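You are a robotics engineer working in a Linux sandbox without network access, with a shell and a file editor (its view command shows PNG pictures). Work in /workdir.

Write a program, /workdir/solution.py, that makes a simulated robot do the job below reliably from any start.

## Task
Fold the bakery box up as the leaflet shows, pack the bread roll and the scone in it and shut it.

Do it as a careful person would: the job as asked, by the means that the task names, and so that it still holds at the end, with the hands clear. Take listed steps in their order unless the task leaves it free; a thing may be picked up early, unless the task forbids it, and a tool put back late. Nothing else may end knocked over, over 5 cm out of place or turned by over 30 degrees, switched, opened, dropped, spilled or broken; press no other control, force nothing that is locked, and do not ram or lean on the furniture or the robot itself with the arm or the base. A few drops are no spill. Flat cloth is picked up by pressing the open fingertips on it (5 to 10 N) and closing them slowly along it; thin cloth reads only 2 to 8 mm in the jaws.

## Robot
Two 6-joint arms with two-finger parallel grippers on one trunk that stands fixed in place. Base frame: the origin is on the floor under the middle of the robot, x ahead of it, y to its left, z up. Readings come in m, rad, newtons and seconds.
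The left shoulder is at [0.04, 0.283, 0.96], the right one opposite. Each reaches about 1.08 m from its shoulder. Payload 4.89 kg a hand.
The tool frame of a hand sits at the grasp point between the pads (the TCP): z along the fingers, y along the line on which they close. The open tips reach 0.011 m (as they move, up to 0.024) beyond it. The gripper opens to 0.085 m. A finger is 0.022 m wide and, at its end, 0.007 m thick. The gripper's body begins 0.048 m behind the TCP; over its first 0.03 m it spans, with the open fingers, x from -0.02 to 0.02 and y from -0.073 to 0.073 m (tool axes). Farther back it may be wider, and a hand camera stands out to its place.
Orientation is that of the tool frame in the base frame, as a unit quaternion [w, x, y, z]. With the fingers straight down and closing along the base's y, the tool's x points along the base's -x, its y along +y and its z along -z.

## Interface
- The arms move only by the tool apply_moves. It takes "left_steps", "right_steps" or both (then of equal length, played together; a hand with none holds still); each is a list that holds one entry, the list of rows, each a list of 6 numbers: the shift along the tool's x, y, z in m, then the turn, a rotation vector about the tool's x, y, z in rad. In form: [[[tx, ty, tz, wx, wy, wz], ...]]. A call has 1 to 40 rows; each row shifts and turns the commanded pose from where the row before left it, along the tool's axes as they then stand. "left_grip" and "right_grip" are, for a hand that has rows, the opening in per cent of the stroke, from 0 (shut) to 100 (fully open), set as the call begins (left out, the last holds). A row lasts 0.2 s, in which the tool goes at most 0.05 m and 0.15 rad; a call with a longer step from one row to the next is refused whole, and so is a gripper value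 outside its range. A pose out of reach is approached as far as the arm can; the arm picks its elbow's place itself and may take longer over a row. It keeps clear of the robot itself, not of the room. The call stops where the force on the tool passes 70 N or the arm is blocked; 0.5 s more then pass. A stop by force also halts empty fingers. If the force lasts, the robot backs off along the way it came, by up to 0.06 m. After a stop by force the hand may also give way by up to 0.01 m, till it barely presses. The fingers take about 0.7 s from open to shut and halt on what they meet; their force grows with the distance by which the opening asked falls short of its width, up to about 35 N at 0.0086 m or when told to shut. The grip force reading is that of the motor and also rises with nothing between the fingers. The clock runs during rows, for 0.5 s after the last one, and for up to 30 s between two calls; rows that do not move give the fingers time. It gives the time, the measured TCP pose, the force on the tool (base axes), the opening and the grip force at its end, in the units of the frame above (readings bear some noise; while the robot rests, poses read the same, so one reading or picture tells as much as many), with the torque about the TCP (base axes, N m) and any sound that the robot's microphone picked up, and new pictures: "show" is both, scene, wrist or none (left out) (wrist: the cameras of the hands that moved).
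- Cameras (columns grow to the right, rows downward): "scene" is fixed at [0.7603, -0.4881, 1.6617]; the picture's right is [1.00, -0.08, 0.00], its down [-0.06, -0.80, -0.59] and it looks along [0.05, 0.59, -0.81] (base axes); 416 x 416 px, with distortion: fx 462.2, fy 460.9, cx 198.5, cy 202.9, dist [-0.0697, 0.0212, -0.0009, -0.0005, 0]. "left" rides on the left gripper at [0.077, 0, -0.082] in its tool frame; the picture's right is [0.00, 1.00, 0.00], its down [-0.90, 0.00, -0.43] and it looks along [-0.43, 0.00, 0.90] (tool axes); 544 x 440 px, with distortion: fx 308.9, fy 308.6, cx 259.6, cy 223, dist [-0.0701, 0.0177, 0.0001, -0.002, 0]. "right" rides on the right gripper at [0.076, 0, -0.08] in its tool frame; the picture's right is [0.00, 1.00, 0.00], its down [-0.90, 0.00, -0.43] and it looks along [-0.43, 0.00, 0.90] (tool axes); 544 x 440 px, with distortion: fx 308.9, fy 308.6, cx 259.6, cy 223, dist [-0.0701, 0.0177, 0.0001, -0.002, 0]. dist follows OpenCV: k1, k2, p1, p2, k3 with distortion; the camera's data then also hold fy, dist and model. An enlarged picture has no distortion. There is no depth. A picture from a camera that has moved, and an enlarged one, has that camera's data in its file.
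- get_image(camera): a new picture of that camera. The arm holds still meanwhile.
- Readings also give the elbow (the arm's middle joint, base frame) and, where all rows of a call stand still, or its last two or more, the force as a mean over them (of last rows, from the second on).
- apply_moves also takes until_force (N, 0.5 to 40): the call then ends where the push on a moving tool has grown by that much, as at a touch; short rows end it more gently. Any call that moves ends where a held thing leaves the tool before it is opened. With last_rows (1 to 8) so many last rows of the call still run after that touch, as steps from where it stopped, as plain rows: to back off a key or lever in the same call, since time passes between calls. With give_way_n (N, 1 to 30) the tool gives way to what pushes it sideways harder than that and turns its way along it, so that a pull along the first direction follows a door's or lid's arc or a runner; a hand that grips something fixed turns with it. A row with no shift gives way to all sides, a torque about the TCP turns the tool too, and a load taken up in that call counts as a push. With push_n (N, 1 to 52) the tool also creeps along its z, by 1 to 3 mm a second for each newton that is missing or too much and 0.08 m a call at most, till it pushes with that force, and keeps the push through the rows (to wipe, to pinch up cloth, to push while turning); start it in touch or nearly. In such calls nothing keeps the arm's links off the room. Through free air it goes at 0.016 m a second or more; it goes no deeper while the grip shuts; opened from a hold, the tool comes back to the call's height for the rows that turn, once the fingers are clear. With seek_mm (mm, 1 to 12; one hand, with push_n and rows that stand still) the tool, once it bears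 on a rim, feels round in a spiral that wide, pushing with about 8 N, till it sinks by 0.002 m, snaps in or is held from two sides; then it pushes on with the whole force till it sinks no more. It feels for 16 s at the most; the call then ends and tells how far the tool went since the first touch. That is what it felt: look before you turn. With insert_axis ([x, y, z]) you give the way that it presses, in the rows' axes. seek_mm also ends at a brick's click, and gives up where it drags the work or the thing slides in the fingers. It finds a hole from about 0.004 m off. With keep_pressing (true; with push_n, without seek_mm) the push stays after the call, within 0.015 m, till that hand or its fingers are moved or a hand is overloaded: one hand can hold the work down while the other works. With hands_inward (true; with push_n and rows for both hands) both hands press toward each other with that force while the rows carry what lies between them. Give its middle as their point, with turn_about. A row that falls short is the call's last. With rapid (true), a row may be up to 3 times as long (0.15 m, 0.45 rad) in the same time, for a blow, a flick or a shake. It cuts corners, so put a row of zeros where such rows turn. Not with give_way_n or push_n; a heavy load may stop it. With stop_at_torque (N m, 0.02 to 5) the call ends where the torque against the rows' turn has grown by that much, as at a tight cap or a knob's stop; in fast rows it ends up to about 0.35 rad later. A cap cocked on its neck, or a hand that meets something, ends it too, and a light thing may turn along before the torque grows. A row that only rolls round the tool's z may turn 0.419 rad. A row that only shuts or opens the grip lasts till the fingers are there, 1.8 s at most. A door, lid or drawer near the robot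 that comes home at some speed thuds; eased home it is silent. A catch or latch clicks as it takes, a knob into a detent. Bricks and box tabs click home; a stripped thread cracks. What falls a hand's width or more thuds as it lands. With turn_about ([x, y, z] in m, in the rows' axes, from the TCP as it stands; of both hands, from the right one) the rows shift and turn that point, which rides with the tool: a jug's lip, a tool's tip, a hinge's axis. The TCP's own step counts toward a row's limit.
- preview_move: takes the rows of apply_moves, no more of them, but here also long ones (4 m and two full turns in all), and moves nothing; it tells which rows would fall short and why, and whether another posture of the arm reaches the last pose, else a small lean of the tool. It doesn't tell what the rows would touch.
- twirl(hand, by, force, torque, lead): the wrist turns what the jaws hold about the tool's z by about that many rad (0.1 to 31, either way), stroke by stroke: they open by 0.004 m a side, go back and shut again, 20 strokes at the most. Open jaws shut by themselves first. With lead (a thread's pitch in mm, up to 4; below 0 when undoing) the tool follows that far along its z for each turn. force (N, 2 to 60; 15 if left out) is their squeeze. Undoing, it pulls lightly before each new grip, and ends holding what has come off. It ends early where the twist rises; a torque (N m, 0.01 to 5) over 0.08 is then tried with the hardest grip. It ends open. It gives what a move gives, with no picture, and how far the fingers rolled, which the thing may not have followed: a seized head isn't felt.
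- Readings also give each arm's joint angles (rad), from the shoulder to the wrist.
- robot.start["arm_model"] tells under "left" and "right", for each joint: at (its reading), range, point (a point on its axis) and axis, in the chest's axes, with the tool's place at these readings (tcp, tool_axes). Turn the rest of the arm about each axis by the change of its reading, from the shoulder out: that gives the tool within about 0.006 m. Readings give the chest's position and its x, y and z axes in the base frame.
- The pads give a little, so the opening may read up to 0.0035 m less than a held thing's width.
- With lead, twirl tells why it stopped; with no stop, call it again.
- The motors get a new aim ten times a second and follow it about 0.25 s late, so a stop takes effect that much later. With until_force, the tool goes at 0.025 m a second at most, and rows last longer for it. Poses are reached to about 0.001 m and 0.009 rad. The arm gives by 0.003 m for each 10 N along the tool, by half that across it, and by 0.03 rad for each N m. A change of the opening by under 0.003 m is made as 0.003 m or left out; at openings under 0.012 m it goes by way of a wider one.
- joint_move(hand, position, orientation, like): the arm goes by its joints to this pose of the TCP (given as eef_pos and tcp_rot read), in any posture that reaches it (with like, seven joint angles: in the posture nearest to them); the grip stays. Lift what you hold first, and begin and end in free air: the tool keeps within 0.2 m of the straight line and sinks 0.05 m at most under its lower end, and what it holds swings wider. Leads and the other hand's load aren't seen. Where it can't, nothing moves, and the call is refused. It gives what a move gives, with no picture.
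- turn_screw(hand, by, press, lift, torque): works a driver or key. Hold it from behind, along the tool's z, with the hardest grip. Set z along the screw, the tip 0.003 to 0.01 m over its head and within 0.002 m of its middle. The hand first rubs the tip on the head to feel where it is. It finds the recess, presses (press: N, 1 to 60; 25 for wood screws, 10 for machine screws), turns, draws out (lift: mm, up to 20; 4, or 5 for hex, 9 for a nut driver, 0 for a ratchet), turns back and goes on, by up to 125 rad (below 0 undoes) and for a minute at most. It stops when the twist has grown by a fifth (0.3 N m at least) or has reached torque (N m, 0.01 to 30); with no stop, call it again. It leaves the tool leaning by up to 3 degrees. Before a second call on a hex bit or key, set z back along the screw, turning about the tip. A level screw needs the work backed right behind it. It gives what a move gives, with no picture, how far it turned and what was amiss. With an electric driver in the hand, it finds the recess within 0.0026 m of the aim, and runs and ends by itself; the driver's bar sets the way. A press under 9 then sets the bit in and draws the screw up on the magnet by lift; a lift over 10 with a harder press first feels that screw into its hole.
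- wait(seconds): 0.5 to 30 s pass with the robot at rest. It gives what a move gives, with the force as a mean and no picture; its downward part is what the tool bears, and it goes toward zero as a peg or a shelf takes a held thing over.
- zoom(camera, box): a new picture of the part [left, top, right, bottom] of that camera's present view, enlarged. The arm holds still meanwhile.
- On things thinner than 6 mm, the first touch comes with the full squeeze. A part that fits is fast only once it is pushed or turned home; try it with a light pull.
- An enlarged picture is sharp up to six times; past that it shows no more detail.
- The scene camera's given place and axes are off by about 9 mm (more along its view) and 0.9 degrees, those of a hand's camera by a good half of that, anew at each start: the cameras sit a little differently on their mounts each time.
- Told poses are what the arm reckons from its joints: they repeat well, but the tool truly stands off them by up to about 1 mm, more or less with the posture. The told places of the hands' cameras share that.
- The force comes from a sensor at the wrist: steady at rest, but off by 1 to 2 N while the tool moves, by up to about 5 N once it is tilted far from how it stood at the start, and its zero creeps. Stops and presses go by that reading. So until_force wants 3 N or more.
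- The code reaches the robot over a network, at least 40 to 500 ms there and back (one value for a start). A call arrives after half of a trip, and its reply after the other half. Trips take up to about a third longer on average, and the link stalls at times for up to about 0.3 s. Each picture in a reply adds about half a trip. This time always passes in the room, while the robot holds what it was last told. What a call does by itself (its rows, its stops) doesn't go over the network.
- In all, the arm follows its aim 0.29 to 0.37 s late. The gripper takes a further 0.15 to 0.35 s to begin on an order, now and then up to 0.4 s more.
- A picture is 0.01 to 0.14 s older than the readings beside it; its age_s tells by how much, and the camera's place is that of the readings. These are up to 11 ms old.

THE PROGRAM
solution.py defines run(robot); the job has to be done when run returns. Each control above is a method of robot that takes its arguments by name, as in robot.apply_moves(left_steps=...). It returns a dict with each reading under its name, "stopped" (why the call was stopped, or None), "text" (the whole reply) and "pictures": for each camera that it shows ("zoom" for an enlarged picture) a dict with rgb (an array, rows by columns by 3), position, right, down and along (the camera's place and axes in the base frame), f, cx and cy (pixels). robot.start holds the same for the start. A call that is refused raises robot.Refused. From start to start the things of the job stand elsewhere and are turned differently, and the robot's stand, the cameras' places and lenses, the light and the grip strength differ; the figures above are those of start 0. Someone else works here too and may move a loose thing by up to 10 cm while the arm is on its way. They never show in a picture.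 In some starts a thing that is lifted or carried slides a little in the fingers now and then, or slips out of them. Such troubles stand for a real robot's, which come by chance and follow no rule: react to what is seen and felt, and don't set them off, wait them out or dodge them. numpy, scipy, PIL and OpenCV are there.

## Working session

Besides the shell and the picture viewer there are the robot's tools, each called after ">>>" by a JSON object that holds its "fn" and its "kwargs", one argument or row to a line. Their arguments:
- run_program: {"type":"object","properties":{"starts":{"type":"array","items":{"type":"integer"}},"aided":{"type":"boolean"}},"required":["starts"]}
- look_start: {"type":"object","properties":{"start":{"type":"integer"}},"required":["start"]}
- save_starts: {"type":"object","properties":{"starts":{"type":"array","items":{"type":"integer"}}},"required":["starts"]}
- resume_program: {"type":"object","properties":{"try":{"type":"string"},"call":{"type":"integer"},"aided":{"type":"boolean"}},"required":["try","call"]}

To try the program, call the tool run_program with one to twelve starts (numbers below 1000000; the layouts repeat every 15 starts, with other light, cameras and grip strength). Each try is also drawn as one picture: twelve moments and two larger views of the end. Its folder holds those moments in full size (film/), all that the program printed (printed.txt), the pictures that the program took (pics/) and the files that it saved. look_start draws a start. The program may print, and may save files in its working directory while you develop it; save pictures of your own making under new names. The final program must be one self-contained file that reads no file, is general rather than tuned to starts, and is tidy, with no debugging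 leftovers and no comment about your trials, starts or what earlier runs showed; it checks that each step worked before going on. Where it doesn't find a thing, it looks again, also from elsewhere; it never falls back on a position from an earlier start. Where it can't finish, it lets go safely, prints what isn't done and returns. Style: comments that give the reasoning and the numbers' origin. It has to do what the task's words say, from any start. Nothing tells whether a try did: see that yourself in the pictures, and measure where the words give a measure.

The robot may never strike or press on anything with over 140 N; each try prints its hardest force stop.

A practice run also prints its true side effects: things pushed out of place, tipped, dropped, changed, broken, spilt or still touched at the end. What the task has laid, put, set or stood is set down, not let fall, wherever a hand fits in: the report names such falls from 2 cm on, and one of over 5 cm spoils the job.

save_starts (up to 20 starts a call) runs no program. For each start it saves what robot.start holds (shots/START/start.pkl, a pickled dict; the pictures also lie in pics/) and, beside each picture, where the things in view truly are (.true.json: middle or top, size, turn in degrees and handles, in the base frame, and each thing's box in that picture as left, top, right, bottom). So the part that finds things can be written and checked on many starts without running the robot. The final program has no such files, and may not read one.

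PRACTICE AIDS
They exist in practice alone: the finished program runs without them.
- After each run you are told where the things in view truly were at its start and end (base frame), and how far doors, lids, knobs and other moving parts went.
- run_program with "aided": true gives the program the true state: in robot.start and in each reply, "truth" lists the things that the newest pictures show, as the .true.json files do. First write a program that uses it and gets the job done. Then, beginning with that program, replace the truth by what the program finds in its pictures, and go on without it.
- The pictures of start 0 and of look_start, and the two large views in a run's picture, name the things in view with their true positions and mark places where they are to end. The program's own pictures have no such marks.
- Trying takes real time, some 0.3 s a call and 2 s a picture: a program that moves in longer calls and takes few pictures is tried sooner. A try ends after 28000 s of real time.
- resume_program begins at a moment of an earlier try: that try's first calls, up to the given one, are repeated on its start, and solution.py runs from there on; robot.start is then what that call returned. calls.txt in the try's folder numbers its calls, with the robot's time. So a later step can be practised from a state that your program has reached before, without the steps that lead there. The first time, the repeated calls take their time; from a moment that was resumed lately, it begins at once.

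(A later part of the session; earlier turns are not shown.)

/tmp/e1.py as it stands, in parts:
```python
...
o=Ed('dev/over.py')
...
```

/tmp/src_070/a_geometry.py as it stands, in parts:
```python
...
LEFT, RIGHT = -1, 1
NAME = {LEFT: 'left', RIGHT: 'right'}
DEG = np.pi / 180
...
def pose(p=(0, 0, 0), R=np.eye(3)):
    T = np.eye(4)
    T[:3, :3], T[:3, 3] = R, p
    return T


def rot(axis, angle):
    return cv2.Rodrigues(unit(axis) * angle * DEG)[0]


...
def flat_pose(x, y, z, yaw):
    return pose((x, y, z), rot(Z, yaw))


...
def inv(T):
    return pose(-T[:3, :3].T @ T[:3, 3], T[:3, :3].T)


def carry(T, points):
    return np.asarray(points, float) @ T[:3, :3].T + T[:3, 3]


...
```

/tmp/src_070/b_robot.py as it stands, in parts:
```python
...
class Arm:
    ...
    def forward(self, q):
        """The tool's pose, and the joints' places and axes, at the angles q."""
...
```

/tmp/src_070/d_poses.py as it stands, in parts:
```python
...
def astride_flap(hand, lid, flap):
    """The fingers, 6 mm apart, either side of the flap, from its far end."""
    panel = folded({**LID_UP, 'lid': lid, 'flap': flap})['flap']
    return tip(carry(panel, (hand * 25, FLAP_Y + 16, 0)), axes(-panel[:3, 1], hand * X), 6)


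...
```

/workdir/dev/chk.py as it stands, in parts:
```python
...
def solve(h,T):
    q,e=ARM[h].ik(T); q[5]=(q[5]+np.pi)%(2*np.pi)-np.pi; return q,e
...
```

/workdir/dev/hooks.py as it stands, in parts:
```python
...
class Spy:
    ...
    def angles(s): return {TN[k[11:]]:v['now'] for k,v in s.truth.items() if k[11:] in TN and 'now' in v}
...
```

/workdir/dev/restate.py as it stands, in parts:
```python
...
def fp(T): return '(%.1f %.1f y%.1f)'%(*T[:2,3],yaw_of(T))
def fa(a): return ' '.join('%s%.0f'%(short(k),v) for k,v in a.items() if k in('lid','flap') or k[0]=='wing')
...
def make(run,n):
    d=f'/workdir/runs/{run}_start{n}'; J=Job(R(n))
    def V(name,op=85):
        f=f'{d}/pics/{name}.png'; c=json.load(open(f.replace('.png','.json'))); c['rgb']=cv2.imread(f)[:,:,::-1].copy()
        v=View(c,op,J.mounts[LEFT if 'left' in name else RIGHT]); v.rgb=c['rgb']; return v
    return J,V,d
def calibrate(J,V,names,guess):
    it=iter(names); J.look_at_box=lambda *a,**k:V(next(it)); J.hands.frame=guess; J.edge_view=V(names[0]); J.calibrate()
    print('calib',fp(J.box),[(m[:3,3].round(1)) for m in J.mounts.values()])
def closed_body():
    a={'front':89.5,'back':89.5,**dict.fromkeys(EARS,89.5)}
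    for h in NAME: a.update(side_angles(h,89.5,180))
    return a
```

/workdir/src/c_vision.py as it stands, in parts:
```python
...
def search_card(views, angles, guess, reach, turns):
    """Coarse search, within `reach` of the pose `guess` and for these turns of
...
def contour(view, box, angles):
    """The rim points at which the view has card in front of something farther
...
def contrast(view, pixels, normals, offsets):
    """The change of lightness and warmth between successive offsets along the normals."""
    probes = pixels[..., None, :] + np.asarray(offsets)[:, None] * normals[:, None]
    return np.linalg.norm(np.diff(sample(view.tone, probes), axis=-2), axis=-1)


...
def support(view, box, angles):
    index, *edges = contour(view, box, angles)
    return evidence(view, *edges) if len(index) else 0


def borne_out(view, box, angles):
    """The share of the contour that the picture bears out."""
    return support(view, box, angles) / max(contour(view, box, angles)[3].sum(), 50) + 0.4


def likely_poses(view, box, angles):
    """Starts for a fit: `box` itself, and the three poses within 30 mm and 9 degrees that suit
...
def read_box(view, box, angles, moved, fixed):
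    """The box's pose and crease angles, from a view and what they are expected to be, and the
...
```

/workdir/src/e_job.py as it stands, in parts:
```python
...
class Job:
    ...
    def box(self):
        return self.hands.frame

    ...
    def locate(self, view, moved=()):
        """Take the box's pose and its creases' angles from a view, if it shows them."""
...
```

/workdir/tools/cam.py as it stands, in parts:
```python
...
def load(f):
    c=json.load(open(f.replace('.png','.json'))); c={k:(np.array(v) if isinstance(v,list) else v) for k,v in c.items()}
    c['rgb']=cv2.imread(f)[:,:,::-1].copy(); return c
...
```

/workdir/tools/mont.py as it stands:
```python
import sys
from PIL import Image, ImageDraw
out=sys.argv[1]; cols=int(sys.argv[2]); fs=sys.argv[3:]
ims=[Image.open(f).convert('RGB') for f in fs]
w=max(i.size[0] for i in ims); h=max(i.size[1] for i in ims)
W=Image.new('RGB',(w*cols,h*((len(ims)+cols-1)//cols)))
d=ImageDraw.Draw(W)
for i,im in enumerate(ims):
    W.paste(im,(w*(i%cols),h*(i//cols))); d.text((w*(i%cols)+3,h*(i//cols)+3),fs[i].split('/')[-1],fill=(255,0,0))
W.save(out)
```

View /workdir/runs/073_start225/film/10_1202s.png

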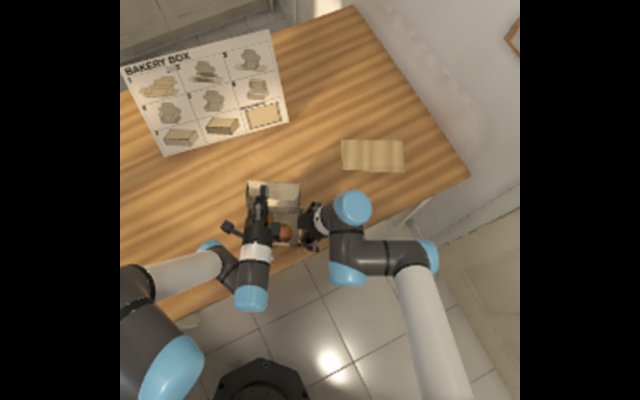

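```bash
cd /workdir; cat dev/restate.py; cat /tmp/v6.py; cat /tmp/v4.py; cat /tmp/u5.py; cat dev/cfg.py; ls dev; ls runs/073_start225/pics | tail -30
```

```text
"""Rebuild a final-build try's state from its pictures: python3 dev/restate.py RUN/START"""
import sys,glob,json,pickle
exec(''.join(open('/workdir/src/'+f).read() for f in ('a_geometry.py','b_robot.py','c_vision.py','d_poses.py','e_job.py')))
np.set_printoptions(precision=2,suppress=True,linewidth=200)
def short(k): return {'front':'F','back':'B'}.get(k,k) if isinstance(k,str) else 'lr'[k[1]>0]+{'front ear':'fe','back ear':'be','outer':'o','top':'t','inner':'i','wing':'w'}[k[0]]
def fp(T): return '(%.1f %.1f y%.1f)'%(*T[:2,3],yaw_of(T))
def fa(a): return ' '.join('%s%.0f'%(short(k),v) for k,v in a.items() if k in('lid','flap') or k[0]=='wing')
class R:
    def __init__(s,n): s.start=pickle.load(open(f'/workdir/shots/{n}/start.pkl','rb'))
def make(run,n):
    d=f'/workdir/runs/{run}_start{n}'; J=Job(R(n))
    def V(name,op=85):
        f=f'{d}/pics/{name}.png'; c=json.load(open(f.replace('.png','.json'))); c['rgb']=cv2.imread(f)[:,:,::-1].copy()
        v=View(c,op,J.mounts[LEFT if 'left' in name else RIGHT]); v.rgb=c['rgb']; return v
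    return J,V,d
def calibrate(J,V,names,guess):
    it=iter(names); J.look_at_box=lambda *a,**k:V(next(it)); J.hands.frame=guess; J.edge_view=V(names[0]); J.calibrate()
    print('calib',fp(J.box),[(m[:3,3].round(1)) for m in J.mounts.values()])
def closed_body():
    a={'front':89.5,'back':89.5,**dict.fromkeys(EARS,89.5)}
    for h in NAME: a.update(side_angles(h,89.5,180))
    return a
# replay check()/shut()/take_stock()/plan() of the final build on recorded pictures and states
import sys,glob,json,pickle,numpy as np,cv2
sys.path.insert(0,'/workdir'); import solution as s
class R: start=pickle.load(open('/workdir/shots/14/start.pkl','rb'))
def view(p,mount):
    cam=json.load(open(p.replace('.png','.json'))); cam['rgb']=cv2.imread(p)[:,:,::-1].copy(); return s.View(cam,85,mount)
for d in sys.argv[1:]:
    S=pickle.load(open(d+'/shots.pkl','rb')); pics=sorted(glob.glob(d+'/pics/*.png'))[-len(S):]
    for sh,p in zip(S,pics):
        if 'check' not in sh['stack']: continue
        J=s.Job(R); J.hands.frame=sh['box']; J.angles={k:np.float64(v) for k,v in sh['angles'].items()}; J.edge=sh['edge']
        J.clicked={h for h in s.NAME if J.bent(('outer',h),78)}; calls=[]
        J.look_at_box=lambda *a:(calls.append(a),view(p,sh['mount']))[1]
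        by=sh['stack'][sh['stack'].index('check')+1]
        if by in('shut','take_stock'): J.take_stock()
        else: J.check(sh['hand'],*[k for k in ('lid',) if k in J.angles])
        e=s.inv(sh['true_box'])@J.box
        print(p[-22:],by,len(calls),calls[0][1:],'err %.1f %.1f'%tuple(e[:2,3]),'lid %.0f/%.0f'%(J.angles.get('lid',0),sh['true_angles']['lid']),sum(bool(x[1]) for x in J.plan()),flush=True)
exec(open('/workdir/dev/restate.py').read())
d='/workdir/runs/071_start166'
S=pickle.load(open(d+'/shots.pkl','rb')); pics=sorted(glob.glob(d+'/pics/*.png'))[-len(S):]
square=[name for side in NAME for name in ('front','back',('front ear',side),('back ear',side),('top',side),('inner',side),('outer',side))]
out=[]
for s,p in list(zip(S,pics))[-4:]:
    cam=json.load(open(p.replace('.png','.json'))); cam['rgb']=cv2.imread(p)[:,:,::-1].copy(); v=View(cam,85,s['mount'])
    best=None
    for l,f,mv in [(55,52,('lid','flap'))]+[(lid,144-0.6*lid,()) for lid in (66,74,82,90)]:
        g={**s['angles'],**dict.fromkeys(square,89.5),'lid':l,'flap':f}
        b,a,q=max((read_box(v,st,g,mv,square) for st in likely_poses(v,s['box'],g)),key=lambda r:r[2])
        print(p[-13:],l,fp(inv(s['true_box'])@b),fa(a),'q%.2f'%q)
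        if best is None or q>best[2]: best=(b,a,q)
    img=cv2.resize(cv2.imread(p),None,fx=3,fy=3,interpolation=cv2.INTER_CUBIC)
    idx,px,n,w=contour(v,*best[:2]); st=np.clip((contrast(v,px,n,(-2,0,2)).sum(-1)-0.1)/0.15,0,1)
    for (x,y),k in zip(px,st): cv2.circle(img,(int(x*3+1),int(y*3+1)),2,(0,int(255*k),int(255*(1-k))),-1)
    c=(px.mean(0)*3).astype(int); out.append(img[max(0,c[1]-330):max(0,c[1]-330)+660,c[0]-300:c[0]+300])
cv2.imwrite('/tmp/o.png',np.hstack(out[1:]))
exec(open('/workdir/dev/restate.py').read())
ALL=[]; J,V,d=make('058',166)
calibrate(J,V,['046_left','050_left','054_left','060_right','064_right','068_right'],flat_pose(612,10,740,-90))
J.edge=flat_pose(550,0,740,-90)
J.clicked={LEFT,RIGHT}; J.angles={**closed_body(),'lid':-16}; J.hands.frame=flat_pose(628,0,740,-90)
for name,moved,upd in (('342_right',(),{}),('386_right',(),{}),('406_left',('lid',('wing',RIGHT)),{('wing',RIGHT):95,'lid':-11}),('426_right',('lid',('wing',LEFT)),{('wing',LEFT):95,'lid':-11}),('448_right',('lid','flap'),dict(flap=58,lid=-8)),
   ('473_right',('lid','flap'),dict(lid=90,flap=90)),('476_right',('lid','flap'),dict(lid=90,flap=90)),('495_right',('lid','flap'),dict(lid=10,flap=50)),('499_right',('lid','flap'),dict(lid=10,flap=50))):
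    J.angles.update(upd); v=V(name); ok=J.locate(v,moved); print(name,ok,fp(J.box),fa(J.angles),'q%.2f'%borne_out(v,J.box,J.angles))
    if name in('448_right','476_right'):
        J.packed=[np.array([-28,14,20.]),np.array([25,14,20.])]; J.table_felt=True; J.lead=RIGHT; J.stand=pose((0,22,0)); J.berth=inv(J.edge)@J.box
        st=dict({k:v for k,v in J.__dict__.items() if k not in('hands','edge_view','look_at_box')},H=dict(frame=J.box,clicks=2),arms={h:a.__dict__ for h,a in J.hands.arm.items()},truth={},n=394)
        ALL.append(pickle.loads(pickle.dumps(dict(t={'448_right':976.1,'476_right':1076.5}[name],state=st)))); pickle.dump(ALL,open(d+'/states.pkl','wb'))
LAST=99
def CUT(J,S,cuts=[10,12,14]):
    go=J.hands.go
    def cut(hand,*path,**how):
        if len(path)==14 and how.get('carrying') and cuts:
            n=cuts.pop(0); go(hand,*path[:n],**how); print('cut at',n,fa(S.angles())); return False
        return go(hand,*path,**how)
    J.hands.go=cut
RESUMES={976:("058/166",CUT)}
cfg.py
chk.py
e1.py
e2.py
e3.py
e4.py
e5.py
e6.py
e7.py
geo.py
hooks.py
lib.py
main.py
mock.py
mock2.py
ops.py
over.py
restate.py
rt.py
sitescan.py
state.pkl
tv.py
307_right.json
307_right.png
311_right.json
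311_right.png
315_right.json
315_right.png
351_right.json
351_right.png
356_right.json
356_right.png
359_right.json
359_right.png
390_right.json
390_right.png
409_right.json
409_right.png
429_left.json
429_left.png
452_left.json
452_left.png
456_left.json
456_left.png
478_left.json
478_left.png
481_left.json
481_left.png
484_left.json
484_left.png
510_left.json
510_left.png
```

```bash
cd /workdir; cat dev/hooks.py
```

```text
# ================================================================ DEV HOOKS
import pickle, traceback, sys, time, glob
exec(open('/workdir/dev/cfg.py').read())
EDGES={0:(45,458),4:(45,498),5:(0,500),7:(0,600),8:(0,600),9:(0,650),**{k:(0,550) for k in (1,2,3,6,13)},**{k:(0,400) for k in (10,11,12,14)}}
TN={'front wall':'front','back wall':'back','lid':'lid','tuck flap':'flap'}
for _s,_n in NAME.items():
    for _k,_t in (('front ear','front ear'),('back ear','back ear'),('outer','outer wall'),('top','wall top'),('inner','inner wall'),('wing','lid wing')): TN[_n+' '+_t]=(_k,_s)
def short(k): return {'front':'F','back':'B'}.get(k,k) if isinstance(k,str) else 'lr'[k[1]>0]+{'front ear':'fe','back ear':'be','outer':'o','top':'t','inner':'i','wing':'w'}[k[0]]
def fm(v,n=0): return ' '.join('%.*f'%(n,x) for x in v)
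def fa(a,brief=True): return ' '.join('%s%.0f'%(short(k),v) for k,v in sorted(a.items(),key=lambda kv:short(kv[0])) if abs(v)>1.6 and not (brief and k[0] in('front ear','back ear','outer','top','inner') and abs(v-90)<2.5))
def fp(T): return '(%.1f %.1f %.1f y%.1f)'%(*T[:3,3],yaw_of(T))
class Spy:
    def __init__(s,robot):
        s.Refused=robot.Refused; s.r=robot; s.start=dict(robot.start); s.truth={}; s.n=0; s.out=open('trace.txt','w'); s.job=None; s.t=robot.start['time_s']; s.take(robot.start); s.shots=[]; s.prev={}; s.cpu=time.process_time()
    def take(s,rep):
        t=rep.get('truth'); s.fresh=set()
        for th in (t['things'] if isinstance(t,dict) else t or []): s.truth[th['name']]=th; s.fresh.add(th['name'])
    def box(s):
        b=s.truth.get('bakery box'); return b and flat_pose(b['centre'][0]*1000,b['centre'][1]*1000,740,b['yaw'])
    def angles(s): return {TN[k[11:]]:v['now'] for k,v in s.truth.items() if k[11:] in TN and 'now' in v}
    def pastries(s): return {k:np.array(s.truth[k]['centre'])*1000 for k in ('bread roll','scone') if k in s.truth}
    def keep(s,states,st):
        try: states.append(pickle.loads(pickle.dumps(st))); pickle.dump(states,open('states.pkl','wb'))
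        except Exception as e: s.log('  # no state',repr(e))
    def log(s,*a): print(*a,file=s.out,flush=True)
    def __getattr__(s,name):
        def call(**k):
            cpu=time.process_time()-s.cpu
            rep=getattr(s.r,name)(**k); s.n+=1; s.take(rep); s.t=rep.get('time_s',s.t); J=s.job; H=J.hands
            f=sys._getframe(1); st=[]
            while f:
                if isinstance(f.f_locals.get('self'),Job) and f.f_code.co_name not in('<lambda>',) and f.f_lineno<HOOK_LINE: st.append('%s:%d'%(f.f_code.co_name,f.f_lineno-JOB_LINE))
                f=f.f_back
            o='%d %.0f %s %s'%(s.n,s.t,{'apply_moves':'','get_image':'PIC'}.get(name,name),'>'.join(st[::-1][-3:]))
            if 'left_eef_pos' in rep:
                H.reading=rep
                for h in NAME:
                    F=H.force(h)
                    if NAME[h]+'_steps' in k or np.linalg.norm(F)>3 or (name=='wait' and 44<H.opening(h)<61 and 'squeeze' in o): o+=' %s[%s] F[%s] w%.1f/%.1f'%('LR'[h>0],fm(carry(H.at(h),tip_length(H.opening(h))*Z)),fm(F,1),H.opening(h),H.squeeze(h))
            if s.box() is not None:
                cur={'a':fa({k:v for k,v in s.angles().items()})+''.join(' ~'+short(TN[k[11:]]) for k in s.truth if k[11:] in TN and k not in s.fresh and 'bakery box' in s.fresh and abs(s.truth[k]['now'])>1.6),'b':fp(inv(H.frame)@s.box())+('' if not s.truth['bakery box']['tilt'] else 't%s'%s.truth['bakery box']['tilt']),'p':' '.join(fm(v) +';' for v in s.pastries().values())}
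                o+=' | '+' '.join(v for kk,v in cur.items() if s.prev.get(kk)!=v or kk=='a'); s.prev=cur
                if 'bakery box' not in s.fresh: o+=' (old)'
            if rep.get('heard'): o+=' !!'+str(rep['heard'])
            if rep.get('stopped'): o+=' STOP '+rep['stopped']
            if cpu>2: o+=' cpu%.0f'%cpu
            s.log(o); s.cpu=time.process_time()
            return rep
        return call
class DevJob(Job):
    def picture(s,hand):
        S=s.hands.robot; v=super().picture(hand); f=sys._getframe(1); st=[]
        while f:
            if isinstance(f.f_locals.get('self'),Job): st.append(f.f_code.co_name)
            f=f.f_back
        S.shots.append(dict(n=S.n,hand=hand,step=s.step,stack=st,opening=s.hands.opening(hand),mount=s.mounts[hand].copy(),box=s.box.copy(),angles=dict(s.angles),edge=s.edge,tool=s.hands.measured(hand),
            true_box=S.box(),true_angles=S.angles(),pastries=S.pastries(),fresh=set(S.fresh),truth=dict(S.truth)))
        pickle.dump(S.shots,open('shots.pkl','wb'))
        return v
    def state(s):
        return dict({k:v for k,v in s.__dict__.items() if k not in('hands','edge_view')},H={k:v for k,v in s.hands.__dict__.items() if k not in('robot','reading','arm','go')},arms={h:a.__dict__ for h,a in s.hands.arm.items()},truth=s.hands.robot.truth,n=s.hands.robot.n)
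    def attempt(s,what,action):
        S=s.hands.robot; i=[p[0] for p in s.plan()].index(what) if what in [p[0] for p in s.plan()] else -1; shaken=action==s.take_stock
        if i>LAST: raise KeyboardInterrupt
        if what in s.seen: print('look:' if shaken else 'again:',what,'call',S.n,fa(s.angles),'| true',fa(S.angles()))
        def logged():
            try: action()
            except (Trouble,S.Refused): raise
            except Exception: S.log(traceback.format_exc()); print('BUG'); raise
        s.seen.add(what); s.step=i; S.log('=====',i,what,'(look)' if shaken else ''); ok=super().attempt(what,logged)
        S.keep(S.states,dict(t=S.t,state=s.state())); S.log('== done',i,'call',S.n,'box',fp(s.box),fa(s.angles)); return ok
exec(open('/workdir/dev/over.py').read())
def run(robot):
    S=Spy(robot); first=0
    if 'arm_model' not in S.start: S.start={**pickle.load(open('/workdir/shots/14/start.pkl','rb')),**S.start}
    J=DevJob(S); S.job=J
    J.step=0; exact=True; J.seen=set(); S.states=[]
    if robot.start['time_s']>0.5:
        FROM,SCRIPT=RESUMES[min(RESUMES,key=lambda t:abs(t-robot.start['time_s']))]
        ST=pickle.load(open(glob.glob('/workdir/runs/'+FROM.replace('/','_start'))[0]+'/states.pkl','rb'))
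        hit=[st for st in ST if st['t']<robot.start['time_s']+0.35][-1]; exact=abs(hit['t']-robot.start['time_s'])<0.35
        st=dict(hit['state']); J.hands.__dict__.update(st.pop('H')); [J.hands.arm[h].__dict__.update(d) for h,d in st.pop('arms').items()]; S.truth={**st.pop('truth'),**S.truth}; S.n=st.pop('n'); J.__dict__.update(st); print('resumed',exact)
        if 'told' not in hit['state']['H']: J.hands.told={h:J.hands.measured(h) for h in NAME}
        if 'clicked' not in st: J.clicked={h for h in NAME if J.bent(('outer',h),78)}
        if not exact and 'told' in hit['state']['H']:
            J.hands.told={h:J.hands.measured(h) for h in NAME}; J.hands.frame=shift(S.box(),z=J.box[2,3]-740); J.angles={k:v for k,v in S.angles().items() if abs(v)>2}
    what=''; J.seen=set()
    try:
        if robot.start['time_s']>0.5 and SCRIPT: SCRIPT(J,S)
        left=J.work()
        if left: J.retreat()
        print('LEFT %s'%left[0] if left else 'ALL DONE','t=%.0f'%S.t,fa(S.angles()))
    except KeyboardInterrupt: print('STOPPED t=%.0f'%S.t,fa(S.angles()))
    except Trouble as e:
        print('TROUBLE in',what,':',e,'t=%.0f call %d'%(S.t,S.n),fa(S.angles())); S.log(traceback.format_exc())
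    except Exception as e:
        print('BUG in',what,repr(e)[:200]); S.log(traceback.format_exc())
```

>>> {"fn": "save_starts", "kwargs": {
  "starts": [225]
}}

```text
shots/225: start.pkl, pics/000_scene.true.json, pics/000_right.true.json, pics/000_left.true.json
```

```bash
cd /workdir; ls runs/073_start225/pics | grep png | tr '\n' ' '; grep -n "def arms" -A40 dev/chk.py | head -80; sed -n 275,330p src/e_job.py
```

```text
000_left.png 000_right.png 000_scene.png 005_left.png 010_right.png 016_left.png 021_right.png 043_left.png 047_left.png 051_left.png 055_left.png 061_right.png 065_right.png 069_right.png 084_right.png 097_right.png 130_right.png 151_left.png 185_right.png 214_left.png 261_left.png 295_right.png 307_right.png 311_right.png 315_right.png 351_right.png 356_right.png 359_right.png 390_right.png 409_right.png 429_left.png 452_left.png 456_left.png 478_left.png 481_left.png 484_left.png 510_left.png 113:def arms(TL,wl,TR,wr,sites=SITES):
114-    s=''
115-    for n,B in sites.items():
116-        a,Pa,ra,_=spheres('left',B@TL,wl); b,Pb,rb,_=spheres('right',B@TR,wr)
117-        d=np.linalg.norm(Pa[:,None]-Pb[None],axis=2)-ra[:,None]-rb[None]; i,j=np.unravel_index(d.argmin(),d.shape)
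118-        s+=' %s %.0f %s/%s'%(n,d.min(),a[i],b[j])
119-    return s
120-
121-def keepout(h,T,q,w=0):
122-    n,P,r,_=spheres(h,T,w,q); r=np.where(r>0,r+35,0); d=np.c_[P[:,0]-160,P[:,2]-780]
123-    out=(P[:,1]*(1 if h=='left' else -1)+np.maximum(r-35,0))[P[:,0]>200].max()
124-    return (np.linalg.norm(np.maximum(d,0),axis=1)+np.minimum(d.max(1),0)-r).min(),out
        return shift(hands.at(hand), z=(hands.force(hand)[2] - free) / 30)

    def feel_table(self, hand, press):
        touched = self.feel_down(hand, shift(press, z=25), 55)
        if touched is None:
            raise Trouble('the table is not where it was seen')
        error = touched[2, 3] - press[2, 3]
        self.hands.frame, self.edge = shift(self.box, z=error), shift(self.edge, z=error)
        self.pastries = [place + error * Z for place in self.pastries]
        self.table_felt = True

    def lies_at(self, place, along, across):
        """Whether the flat blank's ends would lie within `along` and `across` the
        edge of where they do at `place`, which is given in the edge's frame."""
        ends = np.array([-190 * X, 190 * X])
        return np.all(np.abs(carry(inv(self.edge @ place) @ self.box, ends) - ends)[:, :2] < (along, across))

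    def bring_to(self, place, along, across):
        for _ in range(6):
            if self.lies_at(place, along, across):
                return
            goal = self.edge @ place
            self.check(self.drag(blend(self.box, goal, 75 / max(75, gap(self.box, goal)[1]))))
        raise Trouble('the box does not slide to where it is wanted')

    def set_up(self):
        if self.stand is None:
            # The hand whose shoulder lies more in front of the box leads.
            self.lead = LEFT if yaw_of(self.edge) < -105 else RIGHT
            place, _ = self.choose_place(body_reach, [self.lead], [(OVERHANG, 0)])
            spot = carry(self.edge, place[:3, 3])
            # The blank stays well on the table till the cameras can be trusted.
            self.bring_to(shift(place, y=40), 35, 30)
            self.calibrate()
            self.stand = pose((carry(inv(self.edge), spot)[0], OVERHANG, 0))
        self.bring_to(self.folding_place(), 15, 4)

    def folding_place(self):
        """Rocking the blank turns it by 2 degrees and draws it 2 mm toward the robot."""
        return shift(self.stand, y=-2) if self.angles else self.stand @ flat_pose(0, 0, 0, -2 * self.lead)

    def at_edge(self):
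        return self.stand is not None and self.lies_at(self.folding_place(), 30, 10.5)

    # -------------------------------------------------------- folding the body

    def swing(self, hand, kind, start, end, others=lambda angle: {}):
        steps = np.linspace(start, end, 2 + int(abs(end - start) / 7))
        self.hands.go(hand, *[push(hand, kind, angle, others(angle)) for angle in steps], step=10, rest=2)

    def press(self, hand, where, depth, opening, height=110):
        """Bring the tips over where(hand, 0) and press them down by `depth`."""
        if self.hands.aim(-hand)[2, 3] > 170:  # it has just had a look
            self.park(-hand)
        self.hands.reach(hand, where(hand, 20), height, grip=opening)
        self.hands.go(hand, where(hand, 5), where(hand, -depth), step=6, rest=1)
```

```bash
cd /workdir; sed -n 75,112p dev/chk.py; cat > /tmp/w1.py <<'E'
exec(open('/workdir/dev/restate.py').read())
J,V,d=make('073',225)
t=json.load(open('/workdir/shots/225/pics/000_scene.true.json')); 
for th in (t['things'] if isinstance(t,dict) else t):
    if 'centre' in th: print(th['name'],th['centre'],th.get('yaw'),th.get('size'))
edge=pose((0,0,740),rot(Z,45-90))@pose(458*Y)
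J.edge=edge
# rough box from 043
v=V('043_left'); print(search_card([v],{},edge@pose((0,60,0)),300,range(-30,31,3)))
sc,g=search_card([v],{},edge@pose((0,60,0)),300,range(-30,31,3))
calibrate(J,V,['047_left','051_left','055_left','061_right','065_right','069_right'],g)
J.edge=edge
J.clicked={LEFT,RIGHT}; J.angles={**closed_body(),'lid':-16}
sc,g=search_card([V('359_right')],J.angles,J.box,250,range(-40,41,4)); J.hands.frame=g
for name,moved,upd in (('359_right',(),{}),('390_right',(),{}),('409_right',('lid',('wing',LEFT)),{('wing',LEFT):95,'lid':-11}),('429_left',('lid',('wing',RIGHT)),{('wing',RIGHT):95,'lid':-11}),('452_left',('lid','flap'),dict(flap=0,lid=-8)),('456_left',('lid','flap'),dict(flap=0,lid=-8)),('478_left',('lid','flap'),dict(flap=58,lid=-8)),('481_left',('lid','flap'),dict(flap=58,lid=-8)),('484_left',(),{})):
    J.angles.update(upd); v=V(name); ok=J.locate(v,moved); print(name,ok,fp(J.box),fp(inv(edge)@J.box),fa(J.angles),'q%.2f'%borne_out(v,J.box,J.angles))
    pickle.dump((J.box,J.angles,J.mounts),open('/tmp/st225_%s.pkl'%name,'wb'))
    if name in('429_left','456_left'):
        for tt in np.linspace(0,1,8):
            T=J.box@astride_flap(LEFT,-30*tt,112*tt); q,miss=J.hands.arm[LEFT].solve(T); P=J.hands.arm[LEFT].forward(q)[1]
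            print('  t%.2f'%tt,(q/DEG).round(),miss.round(1),[carry(inv(edge),p).round() for p in P[2:]])
E
python3 /tmp/w1.py
```

```text
ST=pickle.load(open('/workdir/shots/14/start.pkl','rb'))
ARM={h:Arm(ST,h) for h in ('left','right')}
SITES={'near':pose([427,30,740],rot([0,0,1],-90)),'mid':pose([560,20,740],rot([0,0,1],-90)),'far':pose([670,0,740],rot([0,0,1],-90)),
       'diag':pose([620,15,740],rot([0,0,1],-45))}
def reach(h,Ts,sites=SITES):
    """joint ranges used along a path, per site"""
    for n,B in sites.items():
        q=None; Q=[]; E=0; Z=[]; K=[]
        for T in Ts:
            q,e=ARM[h].ik(B@T,q)
            if not Q: q[5]=(q[5]+np.pi)%(2*np.pi)-np.pi
            Q.append(q); E=max(E,e); Z.append(ARM[h].pts(q)[3:,2].min()-740); K.append(keepout(h,B@T,q))
        Q=np.array(Q)/D
        bad=E>1 or np.abs(Q[:,5]).max()>170 or np.abs(np.sin(Q[:,4]*D)).min()<0.35 or Q[:,2].max()>158 or Q[:,2].min()<20 or min(K)[0]<15
        print('   %-4s %s err%.0f'%(n,'BAD' if bad else 'ok ',E),' '.join('q%d %.0f..%.0f'%(i+1,Q[:,i].min(),Q[:,i].max()) for i in range(6)),'wristz %.0f body %.0f out %.0f'%(min(Z),min(K)[0],max(k[1] for k in K)))
def draw(items,a,out,Tb=np.eye(4),views=((0,0),(90,0),(0,90),(35,25)),sc=1.1):
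    """orthographic wire views; items = [(T,w)]"""
    ims=[]; F=folded(a)
    for az,el in views:
        V=rot([1,0,0],el-90)@rot([0,0,1],-az); im=np.full((440,520,3),255,np.uint8)
        pr=lambda P:np.int32(((P-[0,30,70])@V.T)[:,:2]*[sc,-sc]+[260,220])
        for k,v in PANELS.items(): cv2.polylines(im,[pr(ap(Tb@F[k],np.c_[v[3],np.zeros(len(v[3]))]))],True,(0,120,200),1,cv2.LINE_AA)
        for i,(T,w) in enumerate(items):
            for b in gboxes(w).values():
                cv2.polylines(im,[cv2.convexHull(pr(ap(T,bpts(b,2))))],True,[(200,0,0),(0,150,0),(0,0,200),(0,0,0)][i%4],1,cv2.LINE_AA)
        ims.append(im)
    cv2.imwrite(out,np.vstack([np.hstack(ims[i:i+2]) for i in range(0,len(ims),2)]))
def solve(h,T):
    q,e=ARM[h].ik(T); q[5]=(q[5]+np.pi)%(2*np.pi)-np.pi; return q,e
def spheres(h,T,w,q=None):
    q,e=ARM[h].ik(T,q); P=ARM[h].pts(q); W=ap(T,[0,0,-242]); out=[]
    def seg(n,a,b,r):
        k=int(np.linalg.norm(b-a)/15)+2
        out.extend((n,a+(b-a)*t,r) for t in np.linspace(0,1,k))
    seg('fore',P[2],P[3],38); seg('w1',P[3]+(P[3]-P[4])*0.16,P[4],40); seg('w2',P[4]+(P[4]-W)*0.1,W+(W-P[4])*0.1,40); seg('w3',ap(T,[0,0,-262]),ap(T,[0,0,-125]),40)
    for g,b in gboxes(w).items():
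        if g not in ('cyl','wrist'): out.extend((g,p,0) for p in ap(T,bpts(b,4)))
    return [o[0] for o in out],np.array([o[1] for o in out]),np.array([o[2] for o in out]),q
bakery box [0.77, 0.078, 0.741] -53.0 [0.161, 0.102, 0.002]
bread roll [1.024, -0.138, 0.768] 108.0 [0.057, 0.057, 0.036]
scone [0.994, -0.047, 0.768] 108.0 [0.052, 0.053, 0.037]
bakery box left inner wall [0.67, 0.21, 0.741] None None
bakery box left wall top [0.687, 0.187, 0.741] None None
bakery box left outer wall [0.705, 0.164, 0.741] None None
bakery box left back ear [0.77, 0.204, 0.741] None None
bakery box left front ear [0.648, 0.112, 0.741] None None
bakery box left lid wing [0.839, 0.246, 0.741] None None
bakery box back wall [0.832, 0.125, 0.741] None None
bakery box front wall [0.708, 0.031, 0.741] None None
bakery box right front ear [0.77, -0.048, 0.741] None None
bakery box lid [0.893, 0.171, 0.741] None None
bakery box right inner wall [0.87, -0.054, 0.741] None None
bakery box right wall top [0.853, -0.032, 0.741] None None
(0.2932783365249634, array([[  0.63,   0.78,   0.  , 666.28],
       [ -0.78,   0.63,   0.  ,  66.28],
       [  0.  ,   0.  ,   1.  , 740.  ],
       [  0.  ,   0.  ,   0.  ,   1.  ]]))
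calib (670.7 54.7 y-49.4) [array([ 3. , -1.8, 10.1]), array([ 0.5, -4.8,  7.5])]
359_right False (690.7 -193.3 y-89.4) (625.1 -106.3 y-44.4) lid-16 q0.40
390_right False (690.7 -193.3 y-89.4) (625.1 -106.3 y-44.4) lid-16 q0.23
409_right True (602.7 -35.5 y-44.7) (451.3 -56.9 y0.3) lid-2 lw1 q0.62
429_left False (602.7 -35.5 y-44.7) (451.3 -56.9 y0.3) lid-11 lw1 rw95 q0.17
  t0.00 [ 24.  30.  82. 112.  90. -20.] 0.0 [array([-51., -50., 587.]), array([288.,  78., 437.]), array([332., -41., 437.]), array([426.,  -6., 337.])]
  t0.14 [ 28.  30.  84. 118. 101. -17.] 0.0 [array([-48., -64., 587.]), array([294.,  37., 425.]), array([331., -84., 425.]), array([426., -36., 333.])]
  t0.29 [ 32.  31.  86. 123. 113. -13.] 0.1 [array([-38., -77., 584.]), array([302.,  -1., 403.]), array([ 329., -125.,  403.]), array([426., -64., 321.])]
  t0.43 [ 36.  33.  88. 127. 125. -11.] 0.0 [array([-23., -89., 575.]), array([309., -36., 372.]), array([ 329., -162.,  372.]), array([426., -89., 301.])]
  t0.57 [ 39.  37.  89. 132. 137.  -8.] 0.0 [array([ -2., -99., 561.]), array([315., -67., 333.]), array([ 328., -193.,  333.]), array([ 427., -110.,  275.])]
  t0.71 [ 41.  41.  90. 136. 148.  -6.] 0.0 [array([  23., -108.,  541.]), array([320., -90., 286.]), array([ 328., -217.,  286.]), array([ 427., -125.,  243.])]
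  t0.86 [ 43.  46.  90. 141. 160.  -5.] 0.2 [array([  52., -115.,  515.]), array([ 323., -105.,  232.]), array([ 328., -232.,  232.]), array([ 427., -134.,  206.])]
  t1.00 [ 44.  53.  89. 150. 170.  -8.] 13.0 [array([  84., -117.,  477.]), array([ 325., -111.,  167.]), array([ 328., -238.,  167.]), array([ 427., -137.,  163.])]
452_left False (602.7 -35.5 y-44.7) (451.3 -56.9 y0.3) lid-8 lw1 rw95 flap0 q0.16
456_left False (602.7 -35.5 y-44.7) (451.3 -56.9 y0.3) lid-8 lw1 rw95 flap0 q0.12
  t0.00 [ 24.  30.  82. 112.  90. -20.] 0.0 [array([-51., -50., 587.]), array([288.,  78., 437.]), array([332., -41., 437.]), array([426.,  -6., 337.])]
  t0.14 [ 28.  30.  84. 118. 101. -17.] 0.0 [array([-48., -64., 587.]), array([294.,  37., 425.]), array([331., -84., 425.]), array([426., -36., 333.])]
  t0.29 [ 32.  31.  86. 123. 113. -13.] 0.1 [array([-38., -77., 584.]), array([302.,  -1., 403.]), array([ 329., -125.,  403.]), array([426., -64., 321.])]
  t0.43 [ 36.  33.  88. 127. 125. -11.] 0.0 [array([-23., -89., 575.]), array([309., -36., 372.]), array([ 329., -162.,  372.]), array([426., -89., 301.])]
  t0.57 [ 39.  37.  89. 132. 137.  -8.] 0.0 [array([ -2., -99., 561.]), array([315., -67., 333.]), array([ 328., -193.,  333.]), array([ 427., -110.,  275.])]
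  t0.71 [ 41.  41.  90. 136. 148.  -6.] 0.0 [array([  23., -108.,  541.]), array([320., -90., 286.]), array([ 328., -217.,  286.]), array([ 427., -125.,  243.])]
  t0.86 [ 43.  46.  90. 141. 160.  -5.] 0.2 [array([  52., -115.,  515.]), array([ 323., -105.,  232.]), array([ 328., -232.,  232.]), array([ 427., -134.,  206.])]
  t1.00 [ 44.  53.  89. 150. 170.  -8.] 13.0 [array([  84., -117.,  477.]), array([ 325., -111.,  167.]), array([ 328., -238.,  167.]), array([ 427., -137.,  163.])]
478_left False (602.7 -35.5 y-44.7) (451.3 -56.9 y0.3) lid-8 lw1 rw95 flap58 q0.52
481_left False (602.7 -35.5 y-44.7) (451.3 -56.9 y0.3) lid-8 lw1 rw95 flap58 q0.12
484_left False (602.7 -35.5 y-44.7) (451.3 -56.9 y0.3) lid-8 lw1 rw95 flap58 q0.57
```

```bash
cd /workdir; d=runs/073_start225/pics; python3 tools/mont.py /tmp/m.png 3 $d/390_right.png $d/429_left.png $d/452_left.png $d/456_left.png $d/484_left.png $d/510_left.png
```

```text
(no output)
```

View /tmp/m.png

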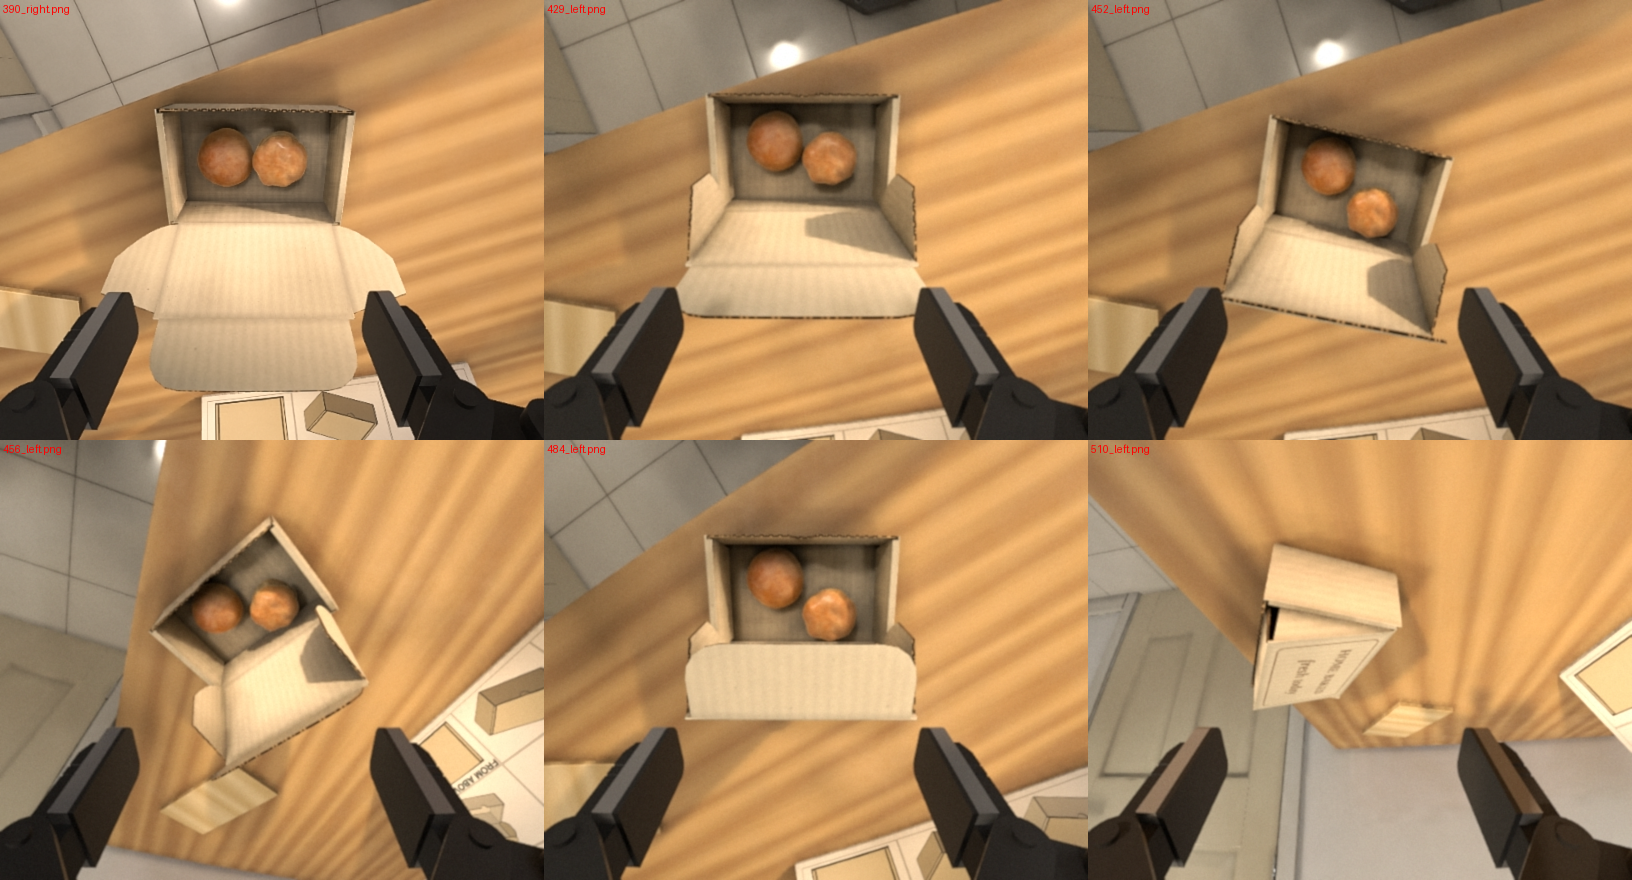

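```bash
cd /workdir; cat > /tmp/w1.py <<'E'
exec(open('/workdir/dev/restate.py').read())
J,V,d=make('073',225)
edge=pose((0,0,740),rot(Z,45-90))@pose(458*Y)
def aimed(v,dist=340,aim=(0,30,0)):
    C=v.told; sight=C[:3,:3]@rot(X,8)@Z
    p=C[:3,3]+dist*sight; yaw=np.arctan2(C[1,0],C[0,0])/DEG+180
    B=flat_pose(p[0],p[1],740,yaw); return B@pose(-np.array(aim,float)),p[2]
J.edge=edge
g,z=aimed(V('069_right'),330,(0,70,0)); print(fp(g),z)
calibrate(J,V,['047_left','051_left','055_left','061_right','065_right','069_right'],g)
J.edge=edge
J.clicked={LEFT,RIGHT}; J.angles={**closed_body(),'lid':-16}
J.hands.frame,z=aimed(V('390_right')); print(fp(J.box),z)
for name,moved,upd in (('390_right',(),{}),('409_right',('lid',('wing',LEFT)),{('wing',LEFT):95,'lid':-11}),('429_left',('lid',('wing',RIGHT)),{('wing',RIGHT):95,'lid':-11}),('452_left',('lid','flap'),dict(flap=20,lid=-8)),('456_left',('lid','flap'),dict(flap=20,lid=-8)),('478_left',('lid','flap'),dict(flap=58,lid=-8)),('481_left',('lid','flap'),dict(flap=58,lid=-8)),('484_left',(),{})):
    J.angles.update(upd); v=V(name); ok=J.locate(v,moved); print(name,ok,fp(J.box),fp(inv(edge)@J.box),fa(J.angles),'q%.2f'%borne_out(v,J.box,J.angles))
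    pickle.dump((J.box,J.angles,J.mounts),open('/tmp/st225_%s.pkl'%name,'wb'))
    if name in('429_left','456_left'):
        for tt in np.linspace(0,1,8)[3:]:
            T=J.box@astride_flap(LEFT,-30*tt,112*tt); q,miss=J.hands.arm[LEFT].solve(T); P=J.hands.arm[LEFT].forward(q)[1]
            print('  t%.2f'%tt,(q/DEG).round(),miss.round(1),[carry(inv(edge),p).round() for p in P[2:]])
E
python3 /tmp/w1.py
```

```text
(673.5 55.0 y-48.8) 741.334780118863
calib (670.8 54.6 y-49.3) [array([ 2.9, -1.8, 10.1]), array([ 0.3, -4.8,  7.5])]
(654.2 103.3 y-62.6) 740.7128368417519
390_right True (655.1 103.4 y-62.8) (390.1 78.4 y-17.8) lid-17 q0.89
409_right True (655.6 98.7 y-62.3) (393.8 75.4 y-17.3) lid-5 lw94 q0.88
429_left True (656.2 99.7 y-61.9) (393.5 76.5 y-16.9) lid-4 lw92 rw98 q0.79
  t0.43 [ 21.  29. 101. 155. 116. -46.] 0.0 [array([-66., -43., 593.]), array([209.,  78., 341.]), array([260., -38., 341.]), array([360.,  53., 301.])]
  t0.57 [ 24.  33. 105. 171. 125. -49.] 0.0 [array([-38., -43., 578.]), array([209.,  52., 289.]), array([255., -66., 288.]), array([354.,  33., 275.])]
  t0.71 [ 26.  39. 106. 189. 134. -54.] 0.1 [array([  4., -38., 548.]), array([216.,  34., 226.]), array([256., -86., 226.]), array([350.,  19., 243.])]
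  t0.86 [ 28.  49. 103. 209. 141. -64.] 0.1 [array([ 52., -31., 500.]), array([231.,  25., 156.]), array([268., -96., 156.]), array([347.,  10., 206.])]
  t1.00 [ 28.  59.  96. 230. 146. -78.] 0.1 [array([ 97., -21., 438.]), array([258.,  27.,  84.]), array([294., -94.,  84.]), array([346.,   8., 167.])]
452_left True (686.6 118.1 y-74.1) (402.0 111.0 y-29.1) lid-1 lw93 rw102 flap25 q0.77
456_left True (683.9 119.3 y-74.3) (399.2 109.9 y-29.3) lid-2 lw94 rw106 flap27 q0.77
  t0.43 [ 17.  30. 101. 161. 108. -62.] 0.0 [array([-64., -24., 588.]), array([198., 116., 332.]), array([258.,   4., 332.]), array([362.,  94., 301.])]
  t0.57 [ 19.  34. 105. 180. 114. -65.] 0.1 [array([-39., -20., 573.]), array([192.,  93., 277.]), array([248., -21., 277.]), array([352.,  76., 275.])]
  t0.71 [ 20.  40. 106. 200. 120. -69.] 0.0 [array([ -1., -10., 543.]), array([195.,  79., 215.]), array([247., -37., 215.]), array([344.,  63., 243.])]
  t0.86 [ 22.  49. 104. 219. 125. -76.] 0.0 [array([ 43.,   2., 499.]), array([205.,  73., 149.]), array([256., -44., 149.]), array([340.,  55., 206.])]
  t1.00 [ 22.  58.  98. 237. 127. -84.] 0.0 [array([ 82.,  16., 442.]), array([224.,  76.,  82.]), array([274., -41.,  82.]), array([338.,  53., 167.])]
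478_left True (686.7 120.4 y-74.6) (400.4 112.7 y-29.6) lid-7 lw94 rw106 flap96 q0.88
481_left True (684.8 119.9 y-74.7) (399.4 111.1 y-29.7) lid-8 lw93 rw103 flap96 q0.84
484_left True (686.8 120.5 y-74.6) (400.4 112.9 y-29.6) lid-7 lw94 rw95 flap96 q0.88
```

```bash
cd /workdir; cat > /tmp/w2.py <<'E'
exec(open('/workdir/dev/restate.py').read())
J,V,d=make('073',225)
box,angles,mounts=pickle.load(open('/tmp/st225_484_left.pkl','rb')); J.mounts=mounts
square=[name for side in NAME for name in ('front','back',('front ear',side),('back ear',side),('top',side),('inner',side),('outer',side))]
v=V('510_left'); out=[]
for l,f,mv in [(55,52,('lid','flap'))]+[(lid,144-0.6*lid,()) for lid in (66,74,82,90)]:
    g={**angles,**dict.fromkeys(square,89.5),'lid':l,'flap':f}
    rs=[read_box(v,st,g,mv,square) for st in likely_poses(v,box,g)]
    for b,a,q in rs: print(l,fp(inv(box)@b),fa(a),'q%.2f'%q, 'sup %.1f'%support(v,b,a))
    best=max(rs,key=lambda r:r[2])
    img=cv2.resize(v.rgb[:,:,::-1],None,fx=3,fy=3,interpolation=cv2.INTER_CUBIC)
    idx,px,n,w=contour(v,*best[:2]); st=np.clip((contrast(v,px,n,(-2,0,2)).sum(-1)-0.1)/0.15,0,1)
    for (x,y),k in zip(px,st): cv2.circle(img,(int(x*3+1),int(y*3+1)),2,(0,int(255*k),int(255*(1-k))),-1)
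    out.append(img[270:870,440:1000])
cv2.imwrite('/tmp/o.png',np.hstack(out[2:]))
E
python3 /tmp/w2.py
```

```text
55 (0.1 -5.2 y1.7) lid115 lw96 rw95 flap52 q0.71 sup 27.6
55 (0.1 -5.2 y1.7) lid115 lw97 rw95 flap52 q0.71 sup 28.0
55 (0.1 -5.2 y1.7) lid73 lw94 rw95 flap111 q0.71 sup 31.8
55 (0.1 -7.0 y1.6) lid90 lw94 rw95 flap100 q0.75 sup 30.0
66 (0.1 -5.3 y1.7) lid65 lw94 rw95 flap113 q0.61 sup 22.9
66 (0.1 -5.2 y1.7) lid66 lw94 rw95 flap101 q0.64 sup 25.1
66 (5.3 -5.1 y1.7) lid66 lw94 rw95 flap101 q0.48 sup 8.6
66 (0.1 -6.6 y2.0) lid73 lw94 rw95 flap101 q0.72 sup 32.5
74 (-0.3 -1.3 y-0.5) lid73 lw94 rw95 flap95 q0.49 sup 9.7
74 (0.1 -5.3 y1.6) lid73 lw94 rw95 flap99 q0.70 sup 30.4
74 (5.3 -6.4 y2.1) lid75 lw94 rw95 flap101 q0.54 sup 14.1
74 (0.1 -5.3 y1.6) lid73 lw94 rw95 flap99 q0.70 sup 30.4
82 (0.1 -5.4 y1.6) lid73 lw94 rw95 flap99 q0.70 sup 30.4
82 (0.1 -7.0 y1.6) lid90 lw94 rw95 flap91 q0.76 sup 30.1
82 (5.5 -6.8 y1.6) lid88 lw94 rw95 flap92 q0.53 sup 10.7
82 (0.1 -7.0 y1.6) lid89 lw94 rw95 flap90 q0.76 sup 30.3
90 (0.0 -5.4 y1.7) lid89 lw94 rw95 flap88 q0.77 sup 31.1
90 (0.1 -7.0 y1.6) lid90 lw94 rw95 flap89 q0.75 sup 29.9
90 (0.1 -7.0 y1.6) lid90 lw94 rw95 flap90 q0.76 sup 30.1
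90 (5.5 -6.9 y1.7) lid92 lw94 rw95 flap89 q0.56 sup 12.3
```

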